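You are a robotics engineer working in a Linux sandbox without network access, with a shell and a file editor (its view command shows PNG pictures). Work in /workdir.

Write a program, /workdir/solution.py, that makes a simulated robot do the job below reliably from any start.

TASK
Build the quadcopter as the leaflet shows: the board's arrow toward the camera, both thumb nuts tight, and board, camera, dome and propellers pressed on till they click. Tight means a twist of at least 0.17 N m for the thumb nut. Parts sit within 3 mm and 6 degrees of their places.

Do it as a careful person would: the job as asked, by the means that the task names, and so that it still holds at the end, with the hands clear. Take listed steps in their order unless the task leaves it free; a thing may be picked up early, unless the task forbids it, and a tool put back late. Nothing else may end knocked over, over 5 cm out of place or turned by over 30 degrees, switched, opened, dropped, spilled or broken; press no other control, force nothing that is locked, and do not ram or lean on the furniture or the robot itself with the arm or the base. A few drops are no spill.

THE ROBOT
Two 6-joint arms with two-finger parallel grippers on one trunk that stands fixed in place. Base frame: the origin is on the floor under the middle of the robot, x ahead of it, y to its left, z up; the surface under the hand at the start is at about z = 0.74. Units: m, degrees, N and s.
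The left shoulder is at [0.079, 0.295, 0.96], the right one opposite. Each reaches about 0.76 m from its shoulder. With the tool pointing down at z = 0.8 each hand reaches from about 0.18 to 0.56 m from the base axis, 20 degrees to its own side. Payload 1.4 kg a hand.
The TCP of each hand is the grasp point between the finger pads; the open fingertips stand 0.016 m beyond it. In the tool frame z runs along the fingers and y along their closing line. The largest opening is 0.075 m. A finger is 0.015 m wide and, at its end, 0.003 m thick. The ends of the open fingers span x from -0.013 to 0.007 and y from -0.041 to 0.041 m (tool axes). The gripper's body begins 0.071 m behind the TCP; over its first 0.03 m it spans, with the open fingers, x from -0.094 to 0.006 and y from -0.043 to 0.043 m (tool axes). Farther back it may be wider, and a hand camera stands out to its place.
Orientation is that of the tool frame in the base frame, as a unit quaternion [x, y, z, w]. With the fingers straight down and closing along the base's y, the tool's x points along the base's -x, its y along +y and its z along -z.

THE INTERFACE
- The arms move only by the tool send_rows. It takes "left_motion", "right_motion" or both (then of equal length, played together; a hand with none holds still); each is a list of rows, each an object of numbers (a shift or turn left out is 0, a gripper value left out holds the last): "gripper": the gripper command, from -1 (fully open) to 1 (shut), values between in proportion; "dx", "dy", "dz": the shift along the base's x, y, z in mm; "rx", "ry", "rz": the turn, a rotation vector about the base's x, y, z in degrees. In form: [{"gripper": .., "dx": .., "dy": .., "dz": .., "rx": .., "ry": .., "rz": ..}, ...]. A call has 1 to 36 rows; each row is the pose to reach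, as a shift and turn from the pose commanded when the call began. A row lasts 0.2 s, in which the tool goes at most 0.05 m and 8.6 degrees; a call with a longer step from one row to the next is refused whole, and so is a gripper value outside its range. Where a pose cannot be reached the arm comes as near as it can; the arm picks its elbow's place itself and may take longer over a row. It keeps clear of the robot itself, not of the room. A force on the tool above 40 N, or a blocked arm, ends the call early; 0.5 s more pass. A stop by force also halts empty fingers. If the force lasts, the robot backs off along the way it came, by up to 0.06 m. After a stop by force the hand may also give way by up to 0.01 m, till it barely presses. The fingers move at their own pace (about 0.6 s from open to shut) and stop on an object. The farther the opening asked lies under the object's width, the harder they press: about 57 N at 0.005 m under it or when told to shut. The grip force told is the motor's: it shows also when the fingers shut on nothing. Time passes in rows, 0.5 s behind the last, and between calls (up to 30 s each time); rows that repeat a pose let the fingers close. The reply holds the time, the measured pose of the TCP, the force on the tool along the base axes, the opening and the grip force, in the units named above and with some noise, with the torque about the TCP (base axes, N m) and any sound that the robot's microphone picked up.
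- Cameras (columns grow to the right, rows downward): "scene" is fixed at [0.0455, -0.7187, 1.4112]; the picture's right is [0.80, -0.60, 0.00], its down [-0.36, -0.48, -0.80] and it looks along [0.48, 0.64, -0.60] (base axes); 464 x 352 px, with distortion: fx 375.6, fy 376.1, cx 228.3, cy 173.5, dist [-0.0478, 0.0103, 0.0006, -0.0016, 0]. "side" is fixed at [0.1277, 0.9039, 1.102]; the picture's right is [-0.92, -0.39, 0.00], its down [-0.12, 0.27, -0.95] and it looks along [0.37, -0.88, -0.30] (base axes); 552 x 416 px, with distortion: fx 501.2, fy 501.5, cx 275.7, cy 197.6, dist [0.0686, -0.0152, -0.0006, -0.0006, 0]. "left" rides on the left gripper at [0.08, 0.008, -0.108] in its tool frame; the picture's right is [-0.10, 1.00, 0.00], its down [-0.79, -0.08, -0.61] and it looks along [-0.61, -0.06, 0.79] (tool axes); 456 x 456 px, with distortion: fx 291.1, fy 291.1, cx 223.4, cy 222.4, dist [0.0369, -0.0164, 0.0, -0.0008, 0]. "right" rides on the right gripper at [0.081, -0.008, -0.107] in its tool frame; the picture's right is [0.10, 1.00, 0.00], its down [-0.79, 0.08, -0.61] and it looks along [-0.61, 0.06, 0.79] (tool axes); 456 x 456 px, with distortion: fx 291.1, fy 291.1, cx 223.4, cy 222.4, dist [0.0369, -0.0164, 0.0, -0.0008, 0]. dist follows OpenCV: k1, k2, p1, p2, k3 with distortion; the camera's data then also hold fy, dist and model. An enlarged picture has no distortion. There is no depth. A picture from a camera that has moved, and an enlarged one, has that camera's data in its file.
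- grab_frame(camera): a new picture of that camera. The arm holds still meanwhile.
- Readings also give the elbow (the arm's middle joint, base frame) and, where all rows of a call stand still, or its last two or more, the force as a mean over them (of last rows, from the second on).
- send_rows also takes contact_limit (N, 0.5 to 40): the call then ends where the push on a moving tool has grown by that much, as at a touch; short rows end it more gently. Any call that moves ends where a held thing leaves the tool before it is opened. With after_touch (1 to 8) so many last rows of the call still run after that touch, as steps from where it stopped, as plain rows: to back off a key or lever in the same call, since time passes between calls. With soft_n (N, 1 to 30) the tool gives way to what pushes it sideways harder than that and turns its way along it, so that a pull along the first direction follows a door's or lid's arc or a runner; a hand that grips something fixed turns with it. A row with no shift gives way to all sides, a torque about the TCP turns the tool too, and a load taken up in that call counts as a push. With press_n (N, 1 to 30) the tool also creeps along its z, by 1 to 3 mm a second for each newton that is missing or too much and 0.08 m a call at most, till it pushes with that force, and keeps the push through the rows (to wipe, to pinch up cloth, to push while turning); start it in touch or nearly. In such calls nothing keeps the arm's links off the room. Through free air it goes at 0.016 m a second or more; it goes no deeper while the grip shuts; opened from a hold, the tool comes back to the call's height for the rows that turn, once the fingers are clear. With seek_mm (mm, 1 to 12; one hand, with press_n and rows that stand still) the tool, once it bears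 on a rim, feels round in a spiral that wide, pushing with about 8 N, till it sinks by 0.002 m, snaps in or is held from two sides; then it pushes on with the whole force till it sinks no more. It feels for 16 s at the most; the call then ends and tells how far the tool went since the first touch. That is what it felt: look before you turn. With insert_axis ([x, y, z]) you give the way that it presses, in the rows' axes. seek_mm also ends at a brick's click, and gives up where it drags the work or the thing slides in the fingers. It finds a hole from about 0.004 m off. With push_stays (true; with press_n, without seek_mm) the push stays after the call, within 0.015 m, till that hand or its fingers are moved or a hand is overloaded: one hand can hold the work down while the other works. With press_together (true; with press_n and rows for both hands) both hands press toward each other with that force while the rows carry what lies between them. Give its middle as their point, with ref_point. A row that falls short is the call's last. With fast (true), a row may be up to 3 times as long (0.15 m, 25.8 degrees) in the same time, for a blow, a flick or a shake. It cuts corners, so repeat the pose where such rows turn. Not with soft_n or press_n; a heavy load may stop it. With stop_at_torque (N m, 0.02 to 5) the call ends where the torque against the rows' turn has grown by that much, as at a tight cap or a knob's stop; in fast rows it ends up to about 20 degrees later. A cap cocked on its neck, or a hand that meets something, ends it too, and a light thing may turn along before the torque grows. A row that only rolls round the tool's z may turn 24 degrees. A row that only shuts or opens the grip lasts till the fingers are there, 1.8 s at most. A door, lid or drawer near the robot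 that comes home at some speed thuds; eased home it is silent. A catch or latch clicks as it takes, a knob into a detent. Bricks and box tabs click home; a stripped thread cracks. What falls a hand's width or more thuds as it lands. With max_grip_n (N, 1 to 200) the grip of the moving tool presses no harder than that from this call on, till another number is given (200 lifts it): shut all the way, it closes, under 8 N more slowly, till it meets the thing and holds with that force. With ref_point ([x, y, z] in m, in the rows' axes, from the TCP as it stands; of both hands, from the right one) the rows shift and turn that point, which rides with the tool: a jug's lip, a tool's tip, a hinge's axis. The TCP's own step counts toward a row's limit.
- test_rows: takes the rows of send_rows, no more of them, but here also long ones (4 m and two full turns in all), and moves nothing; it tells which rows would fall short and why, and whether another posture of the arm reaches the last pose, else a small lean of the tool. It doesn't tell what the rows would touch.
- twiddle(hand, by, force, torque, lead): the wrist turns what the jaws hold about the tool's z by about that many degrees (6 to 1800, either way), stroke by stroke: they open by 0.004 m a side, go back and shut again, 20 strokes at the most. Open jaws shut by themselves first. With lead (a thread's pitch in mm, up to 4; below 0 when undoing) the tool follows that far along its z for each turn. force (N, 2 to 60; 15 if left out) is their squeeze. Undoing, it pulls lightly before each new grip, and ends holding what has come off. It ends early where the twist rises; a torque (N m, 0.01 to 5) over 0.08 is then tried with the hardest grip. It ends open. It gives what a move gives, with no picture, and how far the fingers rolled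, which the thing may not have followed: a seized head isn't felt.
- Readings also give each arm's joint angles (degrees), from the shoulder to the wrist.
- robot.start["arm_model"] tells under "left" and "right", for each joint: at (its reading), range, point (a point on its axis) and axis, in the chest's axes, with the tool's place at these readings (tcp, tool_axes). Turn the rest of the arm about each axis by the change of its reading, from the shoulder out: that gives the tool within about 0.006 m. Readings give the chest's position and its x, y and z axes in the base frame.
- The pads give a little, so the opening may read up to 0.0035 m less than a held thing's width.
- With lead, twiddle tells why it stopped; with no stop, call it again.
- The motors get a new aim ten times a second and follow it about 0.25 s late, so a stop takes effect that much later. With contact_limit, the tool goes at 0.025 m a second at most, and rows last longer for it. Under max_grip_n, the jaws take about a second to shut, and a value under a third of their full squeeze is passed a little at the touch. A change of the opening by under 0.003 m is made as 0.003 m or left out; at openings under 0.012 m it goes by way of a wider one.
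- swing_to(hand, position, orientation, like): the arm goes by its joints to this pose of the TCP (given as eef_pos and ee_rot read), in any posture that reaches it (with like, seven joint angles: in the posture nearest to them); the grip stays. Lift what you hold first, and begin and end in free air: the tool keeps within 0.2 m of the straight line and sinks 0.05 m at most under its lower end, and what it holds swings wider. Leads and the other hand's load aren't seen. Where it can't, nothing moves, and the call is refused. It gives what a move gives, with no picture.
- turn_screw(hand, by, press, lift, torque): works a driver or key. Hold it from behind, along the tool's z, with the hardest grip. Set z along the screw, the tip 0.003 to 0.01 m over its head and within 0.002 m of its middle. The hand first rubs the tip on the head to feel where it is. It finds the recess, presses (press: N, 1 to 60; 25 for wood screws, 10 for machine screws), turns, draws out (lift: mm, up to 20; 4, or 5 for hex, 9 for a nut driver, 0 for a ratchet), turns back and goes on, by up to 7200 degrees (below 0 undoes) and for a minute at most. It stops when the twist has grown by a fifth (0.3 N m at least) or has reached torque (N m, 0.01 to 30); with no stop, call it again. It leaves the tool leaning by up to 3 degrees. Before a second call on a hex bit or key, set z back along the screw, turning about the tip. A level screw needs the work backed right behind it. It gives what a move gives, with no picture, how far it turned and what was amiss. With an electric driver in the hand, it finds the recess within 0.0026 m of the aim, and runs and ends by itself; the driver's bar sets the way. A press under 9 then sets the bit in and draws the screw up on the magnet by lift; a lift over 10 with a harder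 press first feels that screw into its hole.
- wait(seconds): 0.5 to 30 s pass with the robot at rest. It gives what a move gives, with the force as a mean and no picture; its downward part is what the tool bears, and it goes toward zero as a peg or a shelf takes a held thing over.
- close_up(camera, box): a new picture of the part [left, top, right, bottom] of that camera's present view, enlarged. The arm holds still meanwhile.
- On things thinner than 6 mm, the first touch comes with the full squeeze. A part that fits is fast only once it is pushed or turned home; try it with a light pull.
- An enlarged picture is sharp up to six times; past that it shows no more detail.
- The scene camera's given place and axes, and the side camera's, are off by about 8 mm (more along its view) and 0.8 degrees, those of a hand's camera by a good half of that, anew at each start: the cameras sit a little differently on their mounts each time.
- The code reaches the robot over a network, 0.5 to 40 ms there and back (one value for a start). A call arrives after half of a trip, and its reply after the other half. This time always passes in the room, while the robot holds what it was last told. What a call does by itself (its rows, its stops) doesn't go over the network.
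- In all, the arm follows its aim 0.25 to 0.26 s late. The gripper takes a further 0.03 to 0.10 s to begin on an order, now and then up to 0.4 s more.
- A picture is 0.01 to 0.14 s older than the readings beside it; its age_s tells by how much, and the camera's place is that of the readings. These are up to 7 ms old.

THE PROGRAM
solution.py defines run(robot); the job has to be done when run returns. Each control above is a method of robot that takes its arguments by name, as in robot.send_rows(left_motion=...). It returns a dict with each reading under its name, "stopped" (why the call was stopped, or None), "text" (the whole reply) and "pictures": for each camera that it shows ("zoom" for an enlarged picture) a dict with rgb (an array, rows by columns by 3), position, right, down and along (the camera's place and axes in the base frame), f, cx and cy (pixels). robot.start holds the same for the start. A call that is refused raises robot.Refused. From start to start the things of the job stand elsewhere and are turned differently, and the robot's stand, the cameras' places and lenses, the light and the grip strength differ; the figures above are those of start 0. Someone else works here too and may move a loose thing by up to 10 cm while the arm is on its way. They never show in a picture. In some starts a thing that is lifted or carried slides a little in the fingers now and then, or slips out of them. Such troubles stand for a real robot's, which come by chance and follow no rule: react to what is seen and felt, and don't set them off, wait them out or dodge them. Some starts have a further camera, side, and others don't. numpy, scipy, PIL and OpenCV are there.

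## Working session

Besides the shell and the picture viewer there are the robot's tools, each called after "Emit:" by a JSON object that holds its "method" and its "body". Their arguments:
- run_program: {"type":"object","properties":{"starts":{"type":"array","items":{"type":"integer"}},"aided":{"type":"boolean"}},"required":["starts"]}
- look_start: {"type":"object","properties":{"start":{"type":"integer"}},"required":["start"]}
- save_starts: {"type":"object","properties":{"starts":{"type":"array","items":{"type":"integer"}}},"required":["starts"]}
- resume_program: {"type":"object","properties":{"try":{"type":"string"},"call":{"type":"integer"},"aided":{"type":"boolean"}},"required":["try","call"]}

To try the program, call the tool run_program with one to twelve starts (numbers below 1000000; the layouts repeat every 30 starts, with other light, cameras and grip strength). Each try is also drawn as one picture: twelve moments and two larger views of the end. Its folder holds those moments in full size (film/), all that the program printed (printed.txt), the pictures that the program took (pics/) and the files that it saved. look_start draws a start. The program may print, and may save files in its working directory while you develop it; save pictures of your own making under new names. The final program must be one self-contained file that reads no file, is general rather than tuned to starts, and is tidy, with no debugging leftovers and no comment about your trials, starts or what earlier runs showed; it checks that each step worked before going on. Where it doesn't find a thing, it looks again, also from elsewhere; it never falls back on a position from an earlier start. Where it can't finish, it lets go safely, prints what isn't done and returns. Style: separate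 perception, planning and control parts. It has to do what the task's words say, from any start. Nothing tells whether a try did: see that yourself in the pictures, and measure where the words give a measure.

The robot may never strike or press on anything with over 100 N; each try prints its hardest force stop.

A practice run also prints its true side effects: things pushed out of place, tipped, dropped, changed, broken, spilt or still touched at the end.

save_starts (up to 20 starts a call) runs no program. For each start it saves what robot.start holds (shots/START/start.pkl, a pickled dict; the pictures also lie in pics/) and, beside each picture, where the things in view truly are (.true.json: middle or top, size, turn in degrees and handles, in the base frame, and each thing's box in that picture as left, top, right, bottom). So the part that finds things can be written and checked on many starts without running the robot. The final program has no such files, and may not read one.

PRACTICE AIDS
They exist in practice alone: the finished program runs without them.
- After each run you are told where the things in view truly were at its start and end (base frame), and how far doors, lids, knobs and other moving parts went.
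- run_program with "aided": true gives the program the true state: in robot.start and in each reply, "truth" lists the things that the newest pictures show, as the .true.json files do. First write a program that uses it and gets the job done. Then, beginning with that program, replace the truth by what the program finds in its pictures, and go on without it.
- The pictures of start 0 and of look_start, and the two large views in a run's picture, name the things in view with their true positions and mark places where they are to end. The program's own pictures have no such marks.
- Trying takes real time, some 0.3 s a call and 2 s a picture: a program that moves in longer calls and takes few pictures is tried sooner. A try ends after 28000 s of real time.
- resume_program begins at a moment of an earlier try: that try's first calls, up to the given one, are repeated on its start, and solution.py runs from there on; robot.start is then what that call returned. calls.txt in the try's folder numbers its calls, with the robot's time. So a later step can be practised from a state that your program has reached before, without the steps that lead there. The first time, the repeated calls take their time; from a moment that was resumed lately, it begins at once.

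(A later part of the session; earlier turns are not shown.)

```bash
cd /workdir; cat src/c_parts.py src/f_belief.py
```

```text
# ======================================================================================
# Perception: the kit and the gripper (mm; each part stands on z = 0)
# ======================================================================================

DECK, BEAM, PLATE, MOTOR, MAST = 10.0, 23.5, 27.5, 43.0, 60.0
STUD, REACH, MAST_AT, SOCKET_AT = 52.0, 118.0, 58.0, -57.4
# The gripper's largest opening (m).
WIDE = 0.075
ARM_COLOURS = {45: 'white', 135: 'white', 225: 'red', 315: 'red'}
PROP_COLOURS = {45: 'blue', 135: 'orange', 225: 'blue', 315: 'orange'}


def bevelled(a, b, z0, z1, cut, colour, edges):
    rings = ((cut, z0), (0, z0 + cut), (0, z1 - cut), (cut, z1))
    return Solid([[(x, y, z) for x, y in cut_rectangle(a - d, b - d, 0.02 if d else cut)] for d, z in rings],
                 colour, edges)


def pin(x, y, radius, z0, z1, colour):
    return lathe(x, y, [(radius, z0), (radius, z1 - 1.5), (radius - 1, z1)], colour, 12, 'outline')


def tab(x0, x1, y0, y1):
    rings = ((0, DECK), (0, DECK + 3.2), (0.7, DECK + 3.9))
    return Solid([[(x, y, z) for x, y in rectangle(x0 + d, x1 - d, y0 + d, y1 - d)] for d, z in rings],
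                 'black', 'outline')


def hub_solids(colour):
    solids = [prism(cut_rectangle(68, 68, 39.8), 5, DECK, colour), prism(circle(0, 0, 55, 8), 0, 5, 'black', 'none'),
              tab(-7.5, 7.5, -47.1, -45), patch([(-7.1, -27), (0, -40.2), (7.1, -27)], DECK, 'yellow'),
              lathe(0, MAST_AT, [(5.9, DECK), (5.9, MAST - 0.8), (5.1, MAST)], 'black', 16, 'outline'),
              pin(0, MAST_AT, 3, MAST, 67, 'steel')]
    for yaw, mark in ARM_COLOURS.items():
        seat = [patch(rectangle(33, 66, -8, 8), DECK, mark), pin(39, 0, 2.45, DECK, 21, 'steel'),
                pin(59, 0, 2.45, DECK, 21, 'steel')]
        solids += [solid.turned(yaw) for solid in seat] + [tab(19, 21.2, -7.5, 7.5).turned(yaw - 45)]
    for side in (-1, 1):
        solids += [lathe(side * STUD, 0, [(5.35, DECK), (5.35, BEAM)], 'brass', 6, 'all'),
                   pin(side * STUD, 0, 2.9, BEAM, 41.8, 'steel'),
                   patch(rectangle(side * 15 - 2.5, side * 15 + 2.5, -15, 15), DECK, 'yellow'),
                   tab(side * 13.25 - 1, side * 13.25 + 1, -65.8, -47.2)]
    return solids


def arm_solids(colour):
    return [lathe(0, 0, [(20.35, 0), (20.35, BEAM)], colour, 24), box(-86, -15, -8, 8, DECK, BEAM, colour),
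            box(-45.7, -15, -7.7, 7.7, 0, DECK, colour), pin(-28, 0, 1.95, BEAM, 31.8, colour),
            box(-51, -36, -2.8, 2.8, BEAM, 24.4, 'black', 'outline'),
            patch(rectangle(-51, -36, -0.8, 0.8), 24.4, 'yellow'),
            lathe(0, 0, [(13.9, BEAM), (13.9, 36.8)], 'black', 24),
            lathe(0, 0, [(13.95, 36.8), (13.95, 40.3), (12.1, MOTOR)], 'steel', 24), pin(0, 0, 2.5, MOTOR, 51, 'steel'),
            *[patch(circle(x, 0, 3, 16), BEAM, 'hole') for x in (-79, -59)],
            *[patch(circle(x, y, 2.26, 6), MOTOR, 'orange') for x, y in circle(0, 0, 8.8, 6)]]


def guard_solids(colour):
    solids = (bow(0, 14.95, 19.6, 0, 360, 0, 11.9, colour, 20) + bow(-28, 2.6, 6.6, 0, 360, 0, 4.8, colour, 12)
              + bow(0, 56.1, 59.1, -70, 70, 21, 28, colour, 14) + [box(-23, -19, -3, 3, 0, 4.8, colour, 'outline')])
    for yaw in (-62, 0, 62):
        solids += [box(18.6, 58.9, -1.9, 1.9, 0, 3.4, colour).turned(yaw),
                   box(56.4, 58.9, -1.9, 1.9, 3.4, 21, colour).turned(yaw)]
    return solids


def plate_solids(colour):
    half = [box(42, 62, -11.9, 11.9, 0, 3.9, colour), patch(circle(STUD, 0, 3.7, 16), 3.9, 'steel'),
            box(19.4, 22.1, -40.8, 40.8, 4, 16.3, colour), box(-19.4, 19.4, 38.4, 40.8, 4, 16.3, colour)]
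    return [prism(cut_rectangle(42, 44, 14), 0, 4, colour)] + half + [solid.turned(180) for solid in half]


def battery_solids(colour):
    return [bevelled(18.35, 37, 0, 30, 2.2, colour, 'outline'), patch(rectangle(-15.6, 15.6, -7.1, 7.1), 30, 'white')]


def board_solids(colour):
    rail = Solid([[(x, y, z) for x, y in rectangle(12.4, 17.9 - d, d - 17.9, 17.9 - d)]
                  for d, z in ((0.7, 0), (0, 0.7), (0, 8.7))], 'black', 'outline')
    return [box(-18, 18, -18, 18, 8.7, 10.6, colour), box(-4.6, 4.6, -4.6, 4.6, 10.6, 12, 'black'),
            prism([(-7, -7), (0, -17), (7, -7)], 10.6, 12.3, 'yellow'), rail, rail.turned(180)]


def camera_solids(colour):
    lens = lathe(0, 0, [(7.05, 9), (7.05, 19.4), (6.4, 20)], 'black', 16).moved(pose(rx(90), (0, 0, 13 * MM)))
    return [bevelled(11, 9, 0, 24, 2, colour, 'all'), lens]


def nut_solids(colour):
    return [lathe(0, 0, [(7.45, 0), (7.45, 9)], colour), lathe(0, 0, [(12.3, 9), (12.3, 21)], colour, 24),
            patch(circle(0, 0, 4.5, 16), 21, 'black')]


def dome_solids(colour):
    return [lathe(0, 0, [(17.05, 0), (17.05, 12), (12.05, 16)], colour, 24)]


def prop_solids(colour):
    rings = [[(8.8 * math.sin(u) * math.cos(v), 1.1 * math.sin(u) * math.sin(v), 25.8 - 23.8 * math.cos(u))
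              for v in np.arange(8) * math.pi / 4] for u in np.linspace(0.12, math.pi - 0.12, 9)]
    pitch = -18.8 if colour == 'blue' else 18.8
    blade = Solid(rings, colour, 'outline').moved(pose(rx(pitch) @ ry(90) @ rz(90), (0, 0, 4.9 * MM)))
    return [lathe(0, 0, [(7.5, 0), (7.5, 14), (4.5, 16)], colour), blade, blade.turned(180)]


def gripper_solids(opening):
    """The fingers at an opening (m) and the body behind them, in the tool frame."""
    half, solids = opening / MM / 2, []
    # Height, front edge, back edge, inner face and outer face of a finger.
    levels = [(-54, 8.9, -86, 3.8, 22.5), (-44.5, 6.9, -60.9, 3.25, 21.3), (-26.7, 7.1, -42.8, 1.95, 13.45),
              (-8.9, 6.5, -24.5, 0.25, 7), (15, 6.8, -5.4, -0.05, 2.85), (16, 5.1, -3.3, 0.65, 1.6)]
    for side in (1, -1):
        rings = [[(x, y, z) for x, y in rectangle(back, front, *sorted((side * (half + inner), side * (half + outer))))]
                 for z, front, back, inner, outer in levels]
        solids += [Solid(rings[k:k + 2], 'gripper', 'outline') for k in range(len(rings) - 1)]
        solids.append(box(-94, 7, *sorted((side * (half + 3), side * (half + 23))), -62, -54, 'gripper', 'none'))
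    return solids + [box(-40, 7, half - 35, half + 22, -64, -56, 'gripper', 'none'),
                     box(-94, 7, -43, 43, -101, -63, 'gripper', 'none')]


@functools.lru_cache(maxsize=8)
def gripper_model(opening):
    return Model(gripper_solids(opening))
# ======================================================================================
# Perception: what is believed about the parts and the arms
# ======================================================================================

SOLIDS = {'hub': hub_solids, 'camera': camera_solids, 'board': board_solids, 'arm': arm_solids, 'plate': plate_solids,
          'nut': nut_solids, 'guard': guard_solids, 'prop': prop_solids, 'battery': battery_solids, 'dome': dome_solids}
KIT = [('hub', 'grey', 1), ('plate', 'black', 1), ('battery', 'teal', 1), ('arm', 'red', 2), ('arm', 'white', 2),
       ('guard', 'yellow', 4), ('prop', 'blue', 2), ('prop', 'orange', 2), ('board', 'green', 1), ('camera', 'red', 1),
       ('nut', 'purple', 2), ('dome', 'white', 1)]
# The turn after which a part looks the same again; 0 for round ones.
PERIODS = {'plate': 180, 'battery': 180, 'prop': 180, 'nut': 0, 'dome': 0}


def lies_of(model, period):
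    """The ways in which a model may lie at z = 0: upright, on a side that does not leave it too high, upside down."""
    sides = {0: [rx(90)], 180: [rx(90), ry(90)]}.get(period, [rx(90), rx(-90), ry(90), ry(-90)])
    turns = [np.eye(3), *[R for R in sides if np.ptp(model.corners @ R[2]) < 0.045], rx(180)]
    return [pose(R, (0, 0, -(model.corners @ R[2]).min())) for R in turns]


def lookalikes_of(model):
    """The quarter and half turns about a model's axis, at half its height, that leave its size much the same."""
    size = np.ptp(model.corners, axis=0)
    centre, turns = np.array([0, 0, size[2] / 2]), Rotation.create_group('O').as_matrix()
    return [pose(R, centre - R @ centre) for R in sorted(turns, key=lambda R: -np.trace(R))
            if np.abs(np.abs(R) @ size - size).max() < 8 * MM]


class Part:
    """A piece of the kit. It is 'unseen', 'loose' on the table, 'held' by a hand, or 'mounted' on another part."""

    def __init__(self, kind, colour):
        self.kind, self.colour, self.period = kind, colour, PERIODS.get(kind, 360)
        self.model = Model(SOLIDS[kind](colour))
        self.lies, self.lookalikes = lies_of(self.model, self.period), lookalikes_of(self.model)
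        self.state, self.parent, self.local = 'unseen', None, None
        self.sought = self.dropped = False

    def __str__(self):
        return f'{self.colour} {self.kind}'

    @property
    def T(self):
        return self.local if self.parent is None else self.parent.T @ self.local

    @property
    def middle(self):
        return apply(self.T, (self.model.corners.min(axis=0) + self.model.corners.max(axis=0)) / 2)

    @property
    def root(self):
        return self.parent.root if isinstance(self.parent, Part) else self

    @property
    def askew(self):
        """Whether it is loose, but does not stand upright on the table."""
        return self.state == 'loose' and (tilt_of(self.local) > 1 or self.local[2, 3] > TABLE + 1 * MM)

    @property
    def fallen(self):
        return self.state == 'loose' and tilt_of(self.local) > 20

    @property
    def up(self):
        """The way along which fingers come clear of it: the vertical, turned to run along its own faces."""
        vertical = self.T[2, :3]
        kept = np.arange(3) == np.argmax(np.abs(vertical))
        return self.T[:3, :3] @ unit(vertical * (kept if self.period or kept[2] else (1, 1, 0)))

    def lie_at(self, T):
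        """Notes where it lies loose; if that is nearly upright on the table, it is taken to be so exactly."""
        upright = tilt_of(T) < 5 and T[2, 3] < TABLE + 5 * MM
        self.state, self.parent, self.local = 'loose', None, place(*T[:2, 3], TABLE, yaw_of(T)) if upright else T

    def rides_on(self, other):
        return self.parent is other or (isinstance(self.parent, Part) and self.parent.rides_on(other))


class Belief:
    """A Kalman filter over both arms' errors and over each part's shift and turn on what carries it.

    A part that lies askew has more freedom than that, and is simply taken to be where it was last seen.
    """

    def __init__(self, hands, parts):
        sizes = [len(Gauge.DOUBT)] * len(hands) + [3] * len(parts)
        ends = np.cumsum(sizes)
        self.span = {thing: np.arange(end - size, end) for thing, size, end in zip([*hands, *parts], sizes, ends)}
        self.P = np.diag(np.r_[np.tile(Gauge.DOUBT, len(hands)), np.zeros(3 * len(parts))] ** 2)
        self.last = {hand: hand.angles for hand in hands}

    def forget(self, part, shift_mm, turn_deg):
        """Drops what is known of a part's place, but for the given doubt."""
        self.P[self.span[part], :] = self.P[:, self.span[part]] = 0
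        self.doubt(part, shift_mm, turn_deg)

    def doubt(self, part, shift_mm, turn_deg):
        span = self.span[part]
        self.P[span, span] += np.array([shift_mm * MM, shift_mm * MM, turn_deg * DEG]) ** 2

    def note_move(self, hand):
        """Lets the passing part of an arm's error fade as its joints move."""
        travel = length(hand.angles - self.last[hand])
        if travel > 0.05:
            kept, play = 0.85 * math.exp(-travel / 20), self.span[hand][Gauge.PLAY]
            hand.gauge.error[Gauge.PLAY] *= kept
            self.P[play, :] *= kept
            self.P[:, play] *= kept
            self.P[play, play] += (1 - kept ** 2) * Gauge.DOUBT[Gauge.PLAY] ** 2
            self.P[self.span[hand], self.span[hand]] += (0.01 * Gauge.DOUBT) ** 2 * min(1.0, travel / 30)
            self.last[hand] = hand.angles

    def _slopes(self, hand, part):
        """A part's pose in a hand's camera, and its twist there for each entry of the state."""
        tool, arm = hand.gauge.truly(hand.angles)
        T, slopes, link = part.T, np.zeros((6, len(self.P))), part
        slopes[:, self.span[hand]] = -adjoint(inv(T) @ tool) @ arm
        while link is not None:
            slopes[:, self.span[link]] = adjoint(inv(T) @ link.T @ pose(link.local[:3, :3].T))[:, [0, 1, 5]]
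            link = link.parent
        return inv(tool @ hand.mount) @ T, slopes

    def expect(self, hand, part):
        """Where a hand's camera should see a part, and the covariance of that."""
        T, slopes = self._slopes(hand, part)
        return T, slopes @ self.P @ slopes.T + (spread(2, 3) if part.askew else spread(0.3, 0.3))

    def _weigh(self, hand, part, fit):
        T, slopes = self._slopes(hand, part)
        covariance = np.linalg.inv(fit.information + np.linalg.inv(spread(100, 60)))
        miss = twist_of(inv(T) @ fit.T) + covariance @ fit.pull
        noise = 4 * covariance + spread(0.25, (0.4, 0.4, 0.3 if part.period else 180))
        return miss, slopes, slopes @ self.P @ slopes.T + noise + spread(2, 3) * part.askew

    def surprise(self, hand, part, fit):
        """The squared Mahalanobis distance of a fit from what was expected."""
        miss, _, total = self._weigh(hand, part, fit)
        return float(miss @ np.linalg.solve(total, miss))

    def update(self, hand, part, fit):
        if part.askew:
            part.lie_at(hand.T @ hand.mount @ fit.T)
            self.forget(part, 2, 3)
            return
        miss, slopes, total = self._weigh(hand, part, fit)
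        total = total * max(1.0, miss @ np.linalg.solve(total, miss) / 12)
        gain = np.linalg.solve(total, slopes @ self.P).T
        step, shrink = gain @ miss, gain @ slopes @ self.P
        self.P -= (shrink + shrink.T) / 2
        for thing, span in self.span.items():
            if not isinstance(thing, Part):
                thing.gauge.error += step[span]
            elif thing.state in ('loose', 'mounted'):
                dx, dy, yaw = step[span]
                thing.local = pose(turn([0, 0, yaw]) @ thing.local[:3, :3], thing.local[:3, 3] + (dx, dy, 0))
```

```bash
cd /workdir; sed -n 1,330p src/h_plan.py
```

```text
# ======================================================================================
# Planning: grips, room for the gripper, and places on the table
# ======================================================================================

# How high over its seat a part first meets its fit, and how high it rests until it is fastened (mm).
FITS = {'camera': (4.5, 1.5), 'board': (4.5, 1.3), 'arm': (11, 0), 'plate': (18.3, 0.5), 'nut': (14.3, 6),
        'guard': (19.5, 0), 'prop': (8, 1.5), 'battery': (13, 0), 'dome': (7, 1.5)}
CLICKING = ('camera', 'board', 'prop', 'dome')


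class Seat:
    """A place that the leaflet shows for a part: a pose on the hub, or on the part in another seat."""

    def __init__(self, base, kind, colour, x=0.0, y=0.0, z=0.0, yaw=0.0):
        self.base, self.kind, self.colour = base, kind, colour
        self.local = place(yaw=yaw) @ place(x * MM, y * MM, z * MM)
        self.entry, self.rest = np.array(FITS[kind]) * MM
        self.part, self.done = None, False

    def __str__(self):
        return f'{self.colour} {self.kind}'

    @property
    def parent(self):
        return self.base.part if isinstance(self.base, Seat) else self.base

    @property
    def T(self):
        return self.parent.T @ self.local

    @property
    def off(self):
        """How far its part is believed to lie off it, along its own axes."""
        return (inv(self.local) @ self.part.local)[:3, 3]

    def poses(self):
        """All poses of a part that fill this seat."""
        return [self.T @ place(yaw=yaw) for yaw in range(0, 360, PERIODS.get(self.kind, 360) or 30)]

    def turn_like(self, goal):
        """Of the poses that fill this seat, settles on the one that is turned most like a goal."""
        self.local = inv(self.parent.T) @ min(self.poses(), key=lambda T: abs(wrap(yaw_of(inv(T) @ goal))))

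    def is_filled(self, off):
        """Whether a part that lies off this seat by a twist is in it, fastened or not."""
        turned = abs(off[5]) if PERIODS.get(self.kind, 360) and self.kind != 'prop' else 0
        return (length(off[:2]) < 2.5 * MM and off[2] < 2 * MM + (0 if self.done else self.rest)
                and max(length(off[3:5]), turned) < 5 * DEG)


def leaflet(hub):
    """The seats, step by step. The hub's camera is toward its -y, and the board's arrow toward the board's -y."""
    arms = {yaw: Seat(hub, 'arm', colour, REACH, yaw=yaw) for yaw, colour in ARM_COLOURS.items()}
    plate = Seat(hub, 'plate', 'black', 0, 0, BEAM)
    return [[Seat(hub, 'camera', 'red', 0, SOCKET_AT, DECK)], [Seat(hub, 'board', 'green', 0, 0, DECK)],
            list(arms.values()),
            [plate],
            [Seat(hub, 'nut', 'purple', side * STUD, 0, PLATE) for side in (-1, 1)],
            [Seat(arm, 'guard', 'yellow', 0, 0, BEAM) for arm in arms.values()],
            [Seat(arm, 'prop', PROP_COLOURS[yaw], 0, 0, MOTOR) for yaw, arm in arms.items()],
            [Seat(plate, 'battery', 'teal', 0, 0, PLATE - BEAM)], [Seat(hub, 'dome', 'white', 0, MAST_AT, MAST)]]


ANY = tuple(range(0, 360, 15))
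TILTS = (-10, 0, 8, 16, 24, 32, 40, 48)
# Where a part may be pinched: the middle and the fingertips' height (mm), the width (mm), the headings, and a cost.
HOLDS = {
    'hub': [((0, MAST_AT, 30), 11.8, ANY, 0)],
    'camera': [((0, 0, 8), 22, (90, 270), 0), ((0, -5.5, 6), 29, (0, 180), 3)],
    'board': [((0, 0, 6.2), 36, (0, 90, 180, 270), 0)],
    'arm': [((-52, 0, 13), 16, (0, 180), 0), ((0, 0, 26.5), 27.9, ANY, 0.5)],
    'plate': [((0, 0, 7), 44.2, (90, 270), 0)],
    'nut': [((0, 0, 9), 24.6, ANY, 0)],
    'guard': [((0, 0, 2.5), 39.2, ANY, 0), ((0, 0, 6.5), 39.2, ANY, 1.5)],
    'prop': [((0, 0, 3), 15, ANY, 0), ((0, 0, 9.8), 15, ANY, 3)],
    'battery': [((0, 0, 15), 36.7, (90, 270), 0), ((0, 0, 22), 36.7, (90, 270), 3)],
    'dome': [((0, 0, 2.5), 34.1, ANY, 0)],
}
# Where a part that lies on its side may also be pinched between its top and its bottom: the middle and the width (mm).
HOLDS_ACROSS = {
    'arm': [((-40, 0, 12.2), 24.4), ((-69, 0, 16.75), 13.5), ((0, -11.5, 21.5), 43), ((0, 11.5, 21.5), 43)],
    'battery': [((x, y, 15), 30) for x in (-13, 13) for y in (-20, 0, 20)], 'camera': [((0, 0, 12), 24)],
    'nut': [((0, 0, 10.5), 21)], 'prop': [((0, 0, 8), 16)], 'dome': [((0, 0, 8), 16)], 'board': [((0, 0, 6), 12)],
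}
# The turns of the tool (degrees) with which a part may be set down on an edge, to drop onto its base when let go.
SLANTS = [(0, pitch, 0) for pitch in (0, -6, 6, -12, 12, -20, 20, -30, 30)] + [(-35, 0, 0), (35, 0, 0)]
PINCH = np.array([1, 0, 10]) * MM
FINGERTIP = np.array([(6.8, 0, 15), (5.1, 0, 16), (-3.3, 0, 16), (-5.4, 0, 15)]) * MM
# The room left beside each finger when taking a part, and when letting it go.
TAKE_GAP, LEAVE_GAP = 6 * MM, 4 * MM
NUT_OPENING = 0.036


def gripper_points():
    """Points along the edges of the shut gripper and of its camera, and how each moves with the opening."""
    camera, rails = box(74, 103, -20, 20, -137, -105, 'black'), box(-94, 7, -52, 52, -71, -58, 'black')
    model = Model([Solid(solid.rings, solid.colour) for solid in gripper_solids(0) + [camera, rails]])
    points, slides = [], []
    for a, b in model.edges[:, :2]:
        solid = np.searchsorted(model.first_corner, a, side='right') - 1
        hull, ends = model.hulls(model.corners)[solid], model.corners[[a, b]]
        finger, count = abs(hull[:, 1].mean()) > 0.5 * MM and np.ptp(hull[:, 1]) < 30 * MM, length(ends[1] - ends[0])
        points.append(np.linspace(*ends, int(count / (4 * MM if ends[0, 2] > -30 * MM else 10 * MM)) + 2))
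        slides.append(np.full(len(points[-1]), np.sign(hull[:, 1].mean()) / 2 if finger else 0.0))
    points, slides = np.vstack(points), np.concatenate(slides)
    keep = np.unique(np.c_[np.rint(points / (2 * MM)), slides], axis=0, return_index=True)[1]
    return points[keep], np.outer(slides[keep], (0, 1, 0))


GRIPPER_POINTS, GRIPPER_SLIDES = gripper_points()


def gripper_cloud(tools, openings):
    """The gripper's points at each of many tool poses."""
    points = GRIPPER_POINTS + GRIPPER_SLIDES * np.reshape(openings, (-1, 1, 1))
    return points @ tools[:, :3, :3].transpose(0, 2, 1) + tools[:, None, :3, 3]


def holding_down(hand, spot=None):
    """The pose on the hub at which a hand's shut fingertips hold it down, leaning out of the other hand's way.

    Unless another spot is given, they stand on the deck, across from the camera's socket.
    """
    spot = np.array([-22 * hand.side, MAST_AT, DECK]) * MM if spot is None else spot
    return pose(rz(90 - 10 * hand.side) @ rx(-47 * hand.side) @ DOWN, spot) @ place(z=-16 * MM)


class Relief:
    """The heights of some bodies on a grid: what is met by anything that comes straight down."""

    def __init__(self, bodies, corner, size, cell, floor):
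        self.corner, self.cell = np.array(corner[:2]), cell
        self.heights = np.full([int(s / cell) for s in size], floor, np.float32)
        hulls = [hull for model, T in bodies for hull in model.hulls(apply(T, model.corners))]
        for hull in sorted(hulls, key=lambda h: h[:, 2].max()):
            cells = np.rint((hull[:, :2] - self.corner)[:, ::-1] / cell * 16).astype(np.int32)
            cv2.fillConvexPoly(self.heights, cv2.convexHull(cells), float(hull[:, 2].max()), shift=4)

    @classmethod
    def of_table(cls, bodies):
        return cls(bodies, GRID[0, 0], np.array(GRID.shape[:2]) * CELL + 1e-6, CELL / 2, TABLE - 3 * MM)

    @classmethod
    def of_model(cls, model, lie):
        return cls([(model, lie)], (-0.12, -0.12), (0.24, 0.24), 0.5 * MM, -1.0)

    def grown(self, by):
        wider = copy.copy(self)
        wider.heights = cv2.dilate(self.heights, disc(round(by / self.cell)))
        return wider

    def under(self, points):
        cells = np.rint((points[..., :2] - self.corner) / self.cell).astype(int)
        return self.heights[tuple(np.clip(cells[..., k], 0, self.heights.shape[k] - 1) for k in (0, 1))]

    def clearance(self, clouds):
        return (clouds[..., 2] - self.under(clouds)).min(axis=-1)


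def steepness(tools):
    """The whole degrees by which each tool points away from straight down."""
    return np.rint(np.degrees(np.arccos(np.clip(-tools[:, 2, 2], -1, 1))))


def levelled(up):
    """The least turn that makes a direction the vertical."""
    axis = np.cross(up, (0, 0, 1))
    return pose(turn(axis / np.sinc(math.asin(length(axis)) / math.pi)))


def upright_holds(kind):
    """Tool poses on a part that stands upright, with their widths and costs."""
    for (point, width, headings, cost), tilt in itertools.product(HOLDS[kind], TILTS):
        for heading in headings:
            R = aimed((0, 0, 0), heading, tilt)[:3, :3]
            offset = np.r_[(R @ PINCH)[:2], (FINGERTIP @ R[2]).min()]
            yield pose(R, np.array(point) * MM - offset), width * MM, cost + (tilt < 0)


def fallen_holds(kind):
    """Tool poses on a part from all round, with their widths and costs."""
    pinches = [(place(*np.add(point, (0, 0, up)) * MM, heading), width, cost)
               for point, width, headings, cost in HOLDS[kind] for heading in headings for up in (4, 8)]
    pinches += [(pose(rx(side), np.array(point) * MM), width, 0)
                for point, width in HOLDS_ACROSS.get(kind, ()) for side in (-90, 90)]
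    for (T, width, cost), pitch in itertools.product(pinches, range(0, 360, 10)):
        yield T @ pose(ry(pitch)) @ pose(None, -PINCH), width * MM, cost


class Grips:
    """Ways to hold a part: the tool's poses in its frame on taking it and on leaving it, the widths and the costs."""

    def __init__(self, model, picks, widths, costs, tools=None):
        self.model, self.picks, self.widths, self.costs = model, np.array(picks), np.array(widths), np.array(costs)
        self.tools = self.picks if tools is None else tools

    @classmethod
    def of_loose(cls, part, holds, lie, least_gap=3 * MM, up=(0, 0, 1)):
        """Those holds at which the open fingers come down past the part itself when it lies so, given its way up."""
        lie, grips = pose(lie[:3, :3]), cls(part.model, *zip(*holds))
        grips = grips.only(steepness(lie @ grips.picks) < 55)
        grips.costs = grips.costs + steepness(lie @ grips.picks) / 12
        lie = levelled(up) @ lie
        own = Relief.of_model(part.model, lie).grown(1.5 * MM)
        return grips.only(np.all([own.clearance(gripper_cloud(lie @ grips.picks, grips.widths + 2 * gap)) > 1 * MM
                                  for gap in (least_gap, TAKE_GAP)], axis=0))

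    @classmethod
    def of_askew(cls, part, room):
        """The grips on a part that lies askew, raised as far as the things round it ask, if both fingers still bite."""
        grips = cls.of_loose(part, fallen_holds(part.kind), part.T, 5 * MM, part.up)
        tools, lie = part.T @ grips.picks, levelled(part.up) @ pose(part.T[:3, :3])
        clouds = gripper_cloud(tools, grips.widths + 2 * TAKE_GAP)
        clearances = [room.margins[0].clearance(clouds + back * MM * part.up) for back in (0, 12, 24, 36)]
        lifts = np.maximum(3 * MM - np.min(clearances, axis=0), 0) / part.up[2]
        tools[:, :3, 3] += np.outer(lifts, part.up)
        grips = cls(part.model, inv(part.T) @ tools, grips.widths, grips.costs + lifts / (2 * MM))
        own, clouds = Relief.of_model(part.model, lie), gripper_cloud(lie @ grips.picks, grips.widths - 3 * MM)
        bites = np.min([-own.clearance(clouds[:, GRIPPER_SLIDES[:, 1] * side > 0]) for side in (-1, 1)], axis=0)
        return grips.only((lifts < 2 * MM) | (lifts < 12 * MM) & (bites > 4 * MM))

    @classmethod
    def of_held(cls, part):
        return cls(part.model, [inv(part.local)], [part.parent.opening], [0.0])

    def only(self, keep):
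        return Grips(self.model, self.picks[keep], self.widths[keep], self.costs[keep], self.tools[keep])

    def slanted(self, lie):
        """These grips at each slant that keeps the gripper over the table while it leaves the part to lie so."""
        lie, n = pose(lie[:3, :3]), len(self.picks)
        grips, floor = self.only(np.tile(np.arange(n), len(SLANTS))), apply(lie, self.model.corners)[:, 2].min()
        tools = lie @ grips.picks @ np.repeat([pose(turn(np.array(slant) * DEG)) for slant in SLANTS], n, axis=0)
        poses = tools @ np.linalg.inv(grips.picks)
        tools[:, 2, 3] += floor - (poses[:, 2, :3] @ self.model.corners.T).min(axis=1) - poses[:, 2, 3]
        grips.tools = inv(lie) @ tools
        grips.costs = grips.costs + np.repeat(np.linalg.norm(SLANTS, axis=1), n) / 3 + steepness(tools) / 24
        grips = grips.only(steepness(tools) < 65)
        clouds = gripper_cloud(lie @ grips.tools, grips.widths + 2 * LEAVE_GAP)
        return grips.only(clouds[..., 2].min(axis=1) > floor - 3 * MM)


class Room:
    """Rates tool poses by the arm's reach and by how near the gripper comes to things.

    A move that is under way is judged more leniently than one that is being chosen.
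    """

    def __init__(self, bodies, unknown, under_way=False):
        self.relief, self.unknown = Relief.of_table(bodies), unknown
        self.margins = [self.relief.grown(by * MM) for by in (2, 6, 10)]
        self.least_gap, self.least_margin = (-0.5 * MM, -2.5) if under_way else (2 * MM, 0)

    def costs(self, hand, tools, openings):
        """The cost of coming straight down to each pose; infinite where that can't be done."""
        tools, openings = tools.reshape(-1, 4, 4), np.broadcast_to(openings, tools.shape[:-2]).ravel()
        margin = np.minimum(hand.gauge.margin(tools), hand.gauge.margin(raised(tools, 0.07)))
        costs, within = np.full(len(tools), np.inf), np.nonzero(margin > self.least_margin)[0]
        clouds = gripper_cloud(tools[within], openings[within])
        tight = [relief.clearance(clouds) < self.least_gap for relief in self.margins]
        trunk = np.any((clouds[..., 0] < 0.15) & (np.abs(clouds[..., 1]) < 0.2)
                       | (np.linalg.norm(clouds[..., :2] - hand.linkage.foot[:2], axis=2) < 0.1), axis=1)
        unknown = np.mean(clouds[..., 2] < self.unknown.under(clouds), axis=1)
        roll = np.abs(hand.linkage.solve(tools[within])[:, 5])
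        costs[within] = np.where(tight[0] | trunk, np.inf, 2.5 * tight[1] + tight[2] + 8 * np.sqrt(unknown)
                                 + 0.15 * np.maximum(12 - margin[within], 0) + (roll / 110) ** 2)
        return costs


class Move:
    """Which hand takes which part with which grip, and the pose that it brings it to.

    A move with a seat mounts the part there; one with a stroke rakes it over the table by that shift of the hand.
    """

    def __init__(self, cost, hand, part, tool, width, goal, stroke=None):
        self.cost, self.hand, self.part, self.tool, self.width, self.goal = cost, hand, part, tool, width, goal
        self.seat, self.stroke = None, stroke


def cheapest(moves):
    """The least costly of some moves, leaving out those that can't be made; or None."""
    return min((move for move in moves if move and np.isfinite(move.cost)), key=lambda move: move.cost, default=None)


def footprint(part, lie):
    """Points that cover the outline of a part from above when it lies so."""
    own = Relief.of_model(part.model, lie)
    return np.unique(np.rint((np.argwhere(own.heights > 0) * own.cell + own.corner) / (4 * MM)), axis=0) * 4 * MM


def hooks(part, heading, toward):
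    """Poses at which the shut fingertips stand behind an edge of a part, the spots that they catch, and a cost."""
    own = Relief.of_table([(part.model, part.T)])
    own.heights = np.maximum(own.heights, TABLE + 0.5 * MM)
    near, far, fingers = own.grown(2 * MM), own.grown(4 * MM), GRIPPER_POINTS[GRIPPER_POINTS[:, 2] > -40 * MM]
    steps, across = np.arange(-0.08, 0.08, 0.004), np.cross(toward, (0, 0, 1))
    shifts = np.array([pose(None, (x, y, 0)) for x in steps for y in steps])
    for roll, tilt in itertools.product((0, 90, -90), (0, 12, 24, 32, 40, 46, 52, 58)):
        tools = shifts @ aimed(part.middle, heading, tilt) @ place(yaw=roll)
        tools[:, 2, 3] += 1 * MM - far.clearance(fingers @ tools[0, :3, :3].T + tools[:, None, :3, 3])
        drawn = fingers @ tools[0, :3, :3].T + tools[:, None, :3, 3] + 0.018 * toward
        depths = -np.max([near.clearance(drawn + aside * MM * across) for aside in (-10, -5, 0, 5, 10)], axis=0)
        for k in np.nonzero(depths > 3 * MM)[0]:
            spot = drawn[k, np.argmax(near.under(drawn[k]) - drawn[k, :, 2])]
            yield tools[k], spot, tilt / 12 + 400 * max(8 * MM - depths[k], 0) + 100 * (drawn[k, :, 2].min() - TABLE)


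def slide(part, spot, step):
    """The poses that a part takes on the table while a spot of it is drawn along, step by step."""
    T, local, corners = part.T, apply(inv(part.T), spot), part.model.corners[:, :2]
    for count in itertools.count(1):
        lever = T[:2, :2] @ (local[:2] - corners.mean(axis=0))
        yaw = (lever[0] * step[1] - lever[1] * step[0]) / (corners.var(axis=0).sum() + lever @ lever)
        T = place(*(spot + count * step)[:2], TABLE, yaw_of(T) + yaw / DEG) @ place(*-local[:2])
        yield T


# The rough shape of the finished quadcopter.
FINISHED = Model([prism(circle(0, 0, 75), 0, 65, 'grey'),
                  *[prism(circle(REACH, 0, 60), 0, 57, 'grey').turned(yaw) for yaw in ARM_COLOURS]])


class Planner:
    """Chooses the moves that fill the seats, and those that make way for them; it shuns what has failed before."""

    def __init__(self, scene):
        self.scene, self.site, self.failures = scene, None, []
        self.grips = {kind: Grips.of_loose(part, upright_holds(kind), np.eye(4))
                      for kind, part in {part.kind: part for part in scene.parts}.items()}
```

```bash
cd /workdir; sed -n 330,628p src/h_plan.py
```

```text
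                      for kind, part in {part.kind: part for part in scene.parts}.items()}
        # Wherever the table is not known to be bare, a thing may stand on it.
        self.unknown = Relief([], GRID[0, 0], np.array(GRID.shape[:2]) * CELL + 1e-6, CELL, 0)
        self.unknown.heights[~scene.bare] = TABLE + 0.13

    def room(self, without, under_way=False, more=()):
        """The room among all parts but one, and more bodies."""
        parts = [p for p in self.scene.parts if p.root.state == 'loose' and not (p is without or p.rides_on(without))]
        bodies = [(p.model, p.T) for p in parts] + list(more)
        return Room(bodies, self.unknown, under_way or without.state == 'held')

    def cut_off(self):
        """The loose parts that would be out of the hands' reach behind the finished quadcopter, the nearest first."""
        room, parts = Room([(FINISHED, self.site)], self.unknown), []
        for part in sorted(self.scene.those('loose'), key=lambda part: part.T[0, 3]):
            if part.T[0, 3] > self.site[0, 3] + 0.1 and part.kind != 'hub':
                if min(costs.min() for costs in self._takes(room, part)[1].values()) > 15:
                    parts.append(part)
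        return parts

    def _takes(self, room, part, lie=None):
        """The grips that a part may be held with, to be seated or else to be left in a lie, and each hand's costs."""
        if part.state == 'held':
            grips = Grips.of_held(part) if lie is None else Grips.of_held(part).slanted(lie)
            return grips, {part.parent: grips.costs}
        grips = self.grips[part.kind]
        if part.askew and lie is not None:
            grips = Grips.of_askew(part, room).slanted(lie)
        return grips, {hand: grips.costs + room.costs(hand, part.T @ grips.picks, grips.widths + 2 * TAKE_GAP)
                       + self._shunned(hand, part, grips.picks) for hand in self.scene.hands}

    def _shunned(self, hand, part, tools):
        """The cost of tool poses on a part for being like those with which a hand has failed there."""
        return sum(1.5 * (np.sum(tools[..., :3, :3] * failure.tool[:3, :3], axis=(-2, -1)) > 2.97)
                   for failure in self.failures if failure.part is part and failure.hand is hand)

    def direct(self, part, goals, steepest, watched=None):
        """The best move of a part to any of some poses, with the tool tilted by no more than steepest; or None.

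        A part that is to be watched on the way should lie neither beyond the hand's camera nor behind the fingers.
        """
        room, best = self.room(part), None
        grips, hands = self._takes(room, part)
        for hand, takes in hands.items():
            usable = np.nonzero(np.isfinite(takes) & (steepness(grips.tools) <= steepest))[0]
            usable = usable[np.argsort(takes[usable])[:60]]
            for goal in goals if len(usable) else ():
                tools = goal @ grips.tools[usable]
                costs = takes[usable] + room.costs(hand, tools, grips.widths[usable] + 2 * LEAVE_GAP)
                if watched:
                    ahead = np.sum((watched.T[:3, 3] - tools[:, :3, 3]) * tools[:, :3, 0], axis=1)
                    costs += np.maximum(np.where(ahead > 0, 150, 30) * (np.abs(ahead) - 0.07), 0)
                k = usable[np.argmin(costs)]
                if costs.min() < (best.cost if best else np.inf):
                    best = Move(costs.min(), hand, part, grips.tools[k], grips.widths[k], goal)
        return best

    def can_take(self, move):
        """Whether the hand of a move can still come down on its part."""
        room, opening = self.room(move.part, under_way=True), move.width + 2 * TAKE_GAP - 2 * MM
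        return np.isfinite(room.costs(move.hand, (move.part.T @ move.tool)[None], opening)[0])

    def can_leave(self, move, goal):
        """Suits a move to how its part now lies in the fingers, and tells whether there is room at the goal."""
        room = self.room(move.part)
        held = self._takes(room, move.part, None if move.seat else goal)[0]
        costs = held.costs + room.costs(move.hand, goal @ held.tools, held.widths + 2 * LEAVE_GAP - 2 * MM)
        if not np.isfinite(costs).any():
            return False
        move.tool = held.tools[np.argmin(costs)]
        return not self.blockers(move.part, goal)

    def blockers(self, part, goal):
        """The loose parts that lie where a part is to go."""
        needed = Relief.of_table([(part.model, goal)]).grown(4 * MM)
        return [other for other in self.in_zone(needed) if other is not part]

    def under_holder(self, move):
        """The loose parts that are in the way of the other hand when it holds the hub down for a move."""
        holder = next(hand for hand in self.scene.hands if hand is not move.hand)
        cloud = gripper_cloud((self.scene.hub.T @ holding_down(holder))[None], 0)
        return [part for part in self.scene.those('loose') if part.kind not in ('hub', 'camera')
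                and Relief.of_table([(part.model, part.T)]).grown(10 * MM).clearance(cloud)[0] < 6 * MM]

    def centring(self, arm):
        """The best grip that shuts on a mounted arm's motor from both sides of the arm; or None."""
        grips, room = self.grips['arm'], self.room(arm)
        grips = grips.only((np.abs(grips.tools[:, 1, 1]) > 0.99) & (grips.widths > 0.025))
        return cheapest(Move(cost, hand, arm, tool, width, arm.T) for hand in self.scene.hands for cost, tool, width
                        in zip(grips.costs + room.costs(hand, arm.T @ grips.tools, grips.widths + 2 * TAKE_GAP),
                               grips.tools, grips.widths))

    def pushing(self, part):
        """The best way to set the shut fingertips on top of a part; or None."""
        top = (0, 0, part.model.corners[:, 2].max())
        tools = np.array([aimed(top, heading) @ place(-PINCH[0], 0, -16 * MM) for heading in ANY])
        room = self.room(part)
        return cheapest(Move(cost, hand, part, tool, 0, part.T) for hand in self.scene.hands
                        for cost, tool in zip(room.costs(hand, part.T @ tools, 0), tools))

    def onward(self, hand, seats):
        """Where to go with a part that is still held after a setback: on to its place if it can, else aside."""
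        part, hub, move = hand.held, self.scene.hub, None
        hand.balks += 1
        if hand.balks < 3:
            move = (self.direct(hub, [self.site], 50) if part is hub else
                    self._seating([(seat, part) for seat in seats if str(seat) == str(part) and not seat.part], 26))
        return move or self.aside(part)

    def clear(self, parts, lane=None):
        """A move that sets one of some parts aside, and not into a lane; or None."""
        return next(filter(None, (self.aside(part, lane=lane) for part in parts)), None)

    def rake(self, part, swings=(0,)):
        """The best stroke of the shut fingertips that brings a part to where it can be gripped; or None.

        It goes toward the arm's foot, or at one of some angles to that way.
        """
        room, grips, moves = self.room(part), self.grips[part.kind], []
        anyhow = {hand: grips.costs for hand in self.scene.hands}
        for hand, swing in itertools.product(self.scene.hands, swings):
            heading = math.degrees(math.atan2(*(part.middle - hand.linkage.foot)[1::-1]))
            toward, best = -rz(heading + swing)[:, 0], {}
            found = [hook for hook in hooks(part, heading, toward) if hand.gauge.margin(hook[0]) > 0]
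            costs = room.costs(hand, np.array([tool for tool, _, _ in found]), 0) if found else []
            for (tool, spot, own_cost), cost in zip(found, costs):
                key = tuple(np.rint(spot[:2] / 0.01))
                cost += own_cost + self._shunned(hand, part, inv(part.T) @ tool)
                if cost < best.get(key, (np.inf,))[0]:
                    best[key] = cost, tool, spot
            for cost, tool, spot in best.values():
                for count, T in zip(range(1, 10), slide(part, spot, 0.01 * toward)):
                    stroke, corners = (0.01 * count + 0.007) * toward, apply(T, part.model.corners)
                    if (room.relief.under(corners).max() > TABLE or abs(yaw_of(inv(part.T) @ T)) > 40
                            or swing and self.unknown.under(corners).max() > TABLE
                            or np.isinf(room.costs(hand, pose(None, stroke) @ tool, 0)[0])):
                        break
                    later = (0.1 * count + 4 * (room.margins[1].under(corners).max() > TABLE)
                             + self._cheapest(room, T @ grips.tools, grips.widths + 2 * TAKE_GAP, anyhow)[0])
                    moves.append(Move(cost + later, hand, part, inv(part.T) @ tool, 0, T, stroke))
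        return cheapest(moves)

    def uncover(self, part):
        """A move toward getting at a part that can't be gripped: it clears the way to it, or rakes it free."""
        offset = min((hand.linkage.foot - part.middle for hand in self.scene.hands), key=length)
        extent = (-110, 130, -110, 110) if part.fallen else (-50, 190, -65, 65)
        lane = Relief.of_table([(Model([box(*extent, 0, 90, 'grey')]),
                                 place(*part.middle[:2], TABLE, math.degrees(math.atan2(offset[1], offset[0]))))])
        others = sorted((other for other in self.in_zone(lane) if other is not part),
                        key=lambda other: length(other.middle - part.middle))
        tools = raised(part.T @ self.grips[part.kind].tools, 0.07)
        if part.fallen:
            return self.clear(others, lane)
        if max(hand.gauge.margin(tools).max() for hand in self.scene.hands) > 3:
            return self.clear(others, lane) or self.rake(part, range(0, 360, 45))
        return self.rake(part) or self.clear(others, lane)

    def site_move(self):
        """The next move toward having the hub on its site."""
        hub = self.scene.hub
        return (self.clear(self.in_zone(self.zone(self.site, 95))) or self.direct(hub, [self.site], 24)
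                or self.direct(hub, [self.site], 48) or self.clear(self.in_zone(self.zone(self.site)))
                or self.aside(hub, [self.site], 48) or self.uncover(hub))

    def next_move(self, seats):
        """The best move that fills one of the seats, or else one that prepares for it; None if there is neither."""
        hub, site = self.scene.hub, self.site if self.site is not None else self.choose_site()
        loose = [part for part in self.scene.those('loose') if part is not hub]
        move = (self.clear([part for part in loose if part.askew])
                or cheapest(self.aside(part) for part in loose if self.blockers(part, part.T)))
        if move:
            return move
        off_site = length(hub.T[:2, 3] - site[:2, 3]) > 0.015 or abs(wrap(yaw_of(inv(site) @ hub.T))) > 8
        if not self.scene.those('mounted', 'arm') and (off_site or self.overhang(hub.T, 6) > self.overhang(site, 12)):
            return self.site_move()
        self.site = hub.T
        pairs = [(seat, part) for seat in seats for part in self.scene.those('loose', seat.kind, seat.colour)
                 if not self.blockers(part, seat.T)]
        in_the_way = self.in_zone(self.zone(self.scene.hub.T))
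        if seats[0].kind not in ('camera', 'board'):
            far = self.cut_off()
            move = (self.clear([part for part in in_the_way if part.kind != seats[0].kind] + far)
                    or next(filter(None, map(self.uncover, far)), None))
            if move:
                return move
        for steepest in (16, 24):
            move = self._seating(pairs, steepest)
            if move:
                return move.part.kind == 'camera' and self.clear(self.under_holder(move)) or move
            for part in in_the_way + [part for _, part in pairs]:
                goals = [T for seat, same in pairs if same is part for T in seat.poses()[:4]]
                move = self.aside(part, goals, steepest)
                if move:
                    return move
        return next(filter(None, map(self.uncover, dict.fromkeys([part for _, part in pairs] + in_the_way))), None)

    def _seating(self, pairs, steepest):
        """The best move of a part straight into a seat, among some pairs of a seat and a part; or None."""
        moves = []
        for seat, part in pairs:
            move = None if self.blockers(part, seat.T) else self.direct(part, seat.poses(), steepest, seat.parent)
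            if move:
                move.seat = seat
                moves.append(move)
        return cheapest(moves)

    def zone(self, site, radius=None):
        """A relief of the room that the quadcopter needs at a site; with a radius, of that for the hub alone."""
        solids = [prism(circle(0, 0, radius or 105), 0, 90, 'grey')]
        if radius is None:
            solids += [prism(circle(REACH, 0, 72), 0, 90, 'grey').turned(yaw) for yaw in ARM_COLOURS]
        return Relief.of_table([(Model(solids), site)])

    def in_zone(self, zone):
        return [part for part in self.scene.those('loose') if part.kind != 'hub'
                and zone.under(apply(part.T, part.model.corners)).max() > TABLE]

    def overhang(self, site, radius):
        """The share of some circles (mm) round the motors that is not over the bare table with the hub at a site."""
        rims = [(x * MM, y * MM, 0) for motor in circle(0, 0, REACH, 4, 45) for x, y in circle(*motor, radius, 12)]
        return np.mean(self.unknown.under(apply(site, rims)) > TABLE)

    def choose_site(self):
        """A place for the hub, near the robot with its mast away from it, for which little must be cleared.

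        The arms rest on the pods under their motors, so these have to stand on the table.
        """
        def cost(site):
            return (len(self.in_zone(self.zone(site))) + len(self.in_zone(self.zone(site, 95))) + 20 * abs(site[1, 3])
                    + (site[0, 3] / 0.355) ** 10 + 300 * self.overhang(site, 14) + 10 * self.overhang(site, 25))

        self.site = min((place(x, y, TABLE, -90) for x in np.arange(0.355, 0.43, 0.01)
                         for y in (-0.04, -0.02, 0, 0.02, 0.04)), key=cost)
        return self.site

    def aside(self, part, goals=(), steepest=0, lane=None):
        """The best move of a part to a free place off the site, from which it can then go on to one of the goals.

        A fallen part is stood up there if that can be done, and else laid on a side from which it can be done next.
        """
        room, grips, hands = self.room(part), self.grips[part.kind], self.scene.hands
        onward = {hand: grips.costs for hand in hands}
        if len(goals) and not part.fallen:
            costs = np.where(steepness(grips.tools) <= steepest, grips.costs, np.inf)
            onward = {hand: costs + np.min([room.costs(hand, goal @ grips.tools, grips.widths + 2 * LEAVE_GAP)
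                                            for goal in goals], axis=0) for hand in hands}
        move = self._lay(room, part, part.lies[0], lane, grips, onward)
        for lie in part.lies[1:-1] if part.fallen or part.state == 'held' else ():
            if move is None:
                grips = Grips.of_loose(part, fallen_holds(part.kind), lie).slanted(part.lies[0])
                move = self._lay(room, part, lie, lane, grips, {hand: grips.costs for hand in hands})
        return move

    def _places(self, room, part, lie, lane):
        """The poses in which a part may lie free of other things, the best first, and their costs."""
        taken = (room.relief.heights > TABLE) | (self.zone(self.site).heights > TABLE)
        taken |= cv2.resize(self.unknown.heights, taken.shape[::-1], interpolation=cv2.INTER_NEAREST) > TABLE
        if lane is not None:
            taken |= lane.heights > TABLE
        space = copy.copy(room.relief)
        space.heights = cv2.distanceTransform((~taken).astype(np.uint8), cv2.DIST_L2, 3) * space.cell
        yaws = range(0, 360, 30 if part.period or part.fallen or part.state == 'held' else 360)
        points = itertools.product(np.arange(0.23, 0.6, 0.02), np.arange(-0.54, 0.55, 0.02))
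        spots = np.reshape([place(x, y, TABLE, yaw) for x, y in points if space.under(np.array([x, y])) > 0.02
                            for yaw in yaws], (-1, 4, 4))
        covered = footprint(part, lie) @ spots[:, :2, :2].transpose(0, 2, 1) + spots[:, None, :2, 3]
        gaps = space.under(covered).min(axis=1)
        costs = 60 * np.maximum(0.035 - gaps, 0) + 2 * np.linalg.norm(spots[:, :2, 3] - part.T[:2, 3], axis=1)
        for failure in self.failures:
            costs += 4 * (np.linalg.norm(spots[:, :2, 3] - failure.goal[:2, 3], axis=1) < 0.03)
        order = np.array([k for k in np.argsort(costs) if gaps[k] > 0.008], int)
        return spots[order] @ lie, costs[order]

    def _lay(self, room, part, lie, lane, grips, onward):
        """The best move of a part to a free place, given the grips for taking it again and their later costs."""
        later = room if part.kind == 'hub' else self.room(part, more=[(FINISHED, self.site)])
        (held, takes), (spots, crowding) = self._takes(room, part, lie), self._places(room, part, lie, lane)
        reached, best = np.zeros(len(spots), bool), None
        for hand, costs in takes.items():
            for k in [k for k in np.argsort(costs)[:24] if np.isfinite(costs[k])]:
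                reached |= hand.gauge.margin(spots @ held.tools[k]) > 5
        for index in np.nonzero(reached)[0][:400] if len(grips.picks) else ():
            cost, hand, k = self._cheapest(room, spots[index] @ held.tools, held.widths + 2 * LEAVE_GAP, takes)
            cost += crowding[index]
            if cost < (best.cost if best else np.inf):
                cost += self._cheapest(later, spots[index] @ grips.picks, grips.widths + 2 * TAKE_GAP, onward)[0]
                if cost < (best.cost if best else np.inf):
                    best = Move(cost, hand, part, held.picks[k], held.widths[k], spots[index])
        return best

    @staticmethod
    def _cheapest(room, tools, openings, other_costs):
        """The least cost of some tool poses, given what each costs elsewhere, with its hand and its index."""
        options = []
        for hand, before in other_costs.items():
            ks = np.argsort(np.where(hand.gauge.margin(tools) > 0, before, np.inf))[:8]
            total = before[ks] + room.costs(hand, tools[ks], openings[ks])
            options.append((total.min(), hand, ks[np.argmin(total)]))
        return min(options, key=lambda option: option[0])
```

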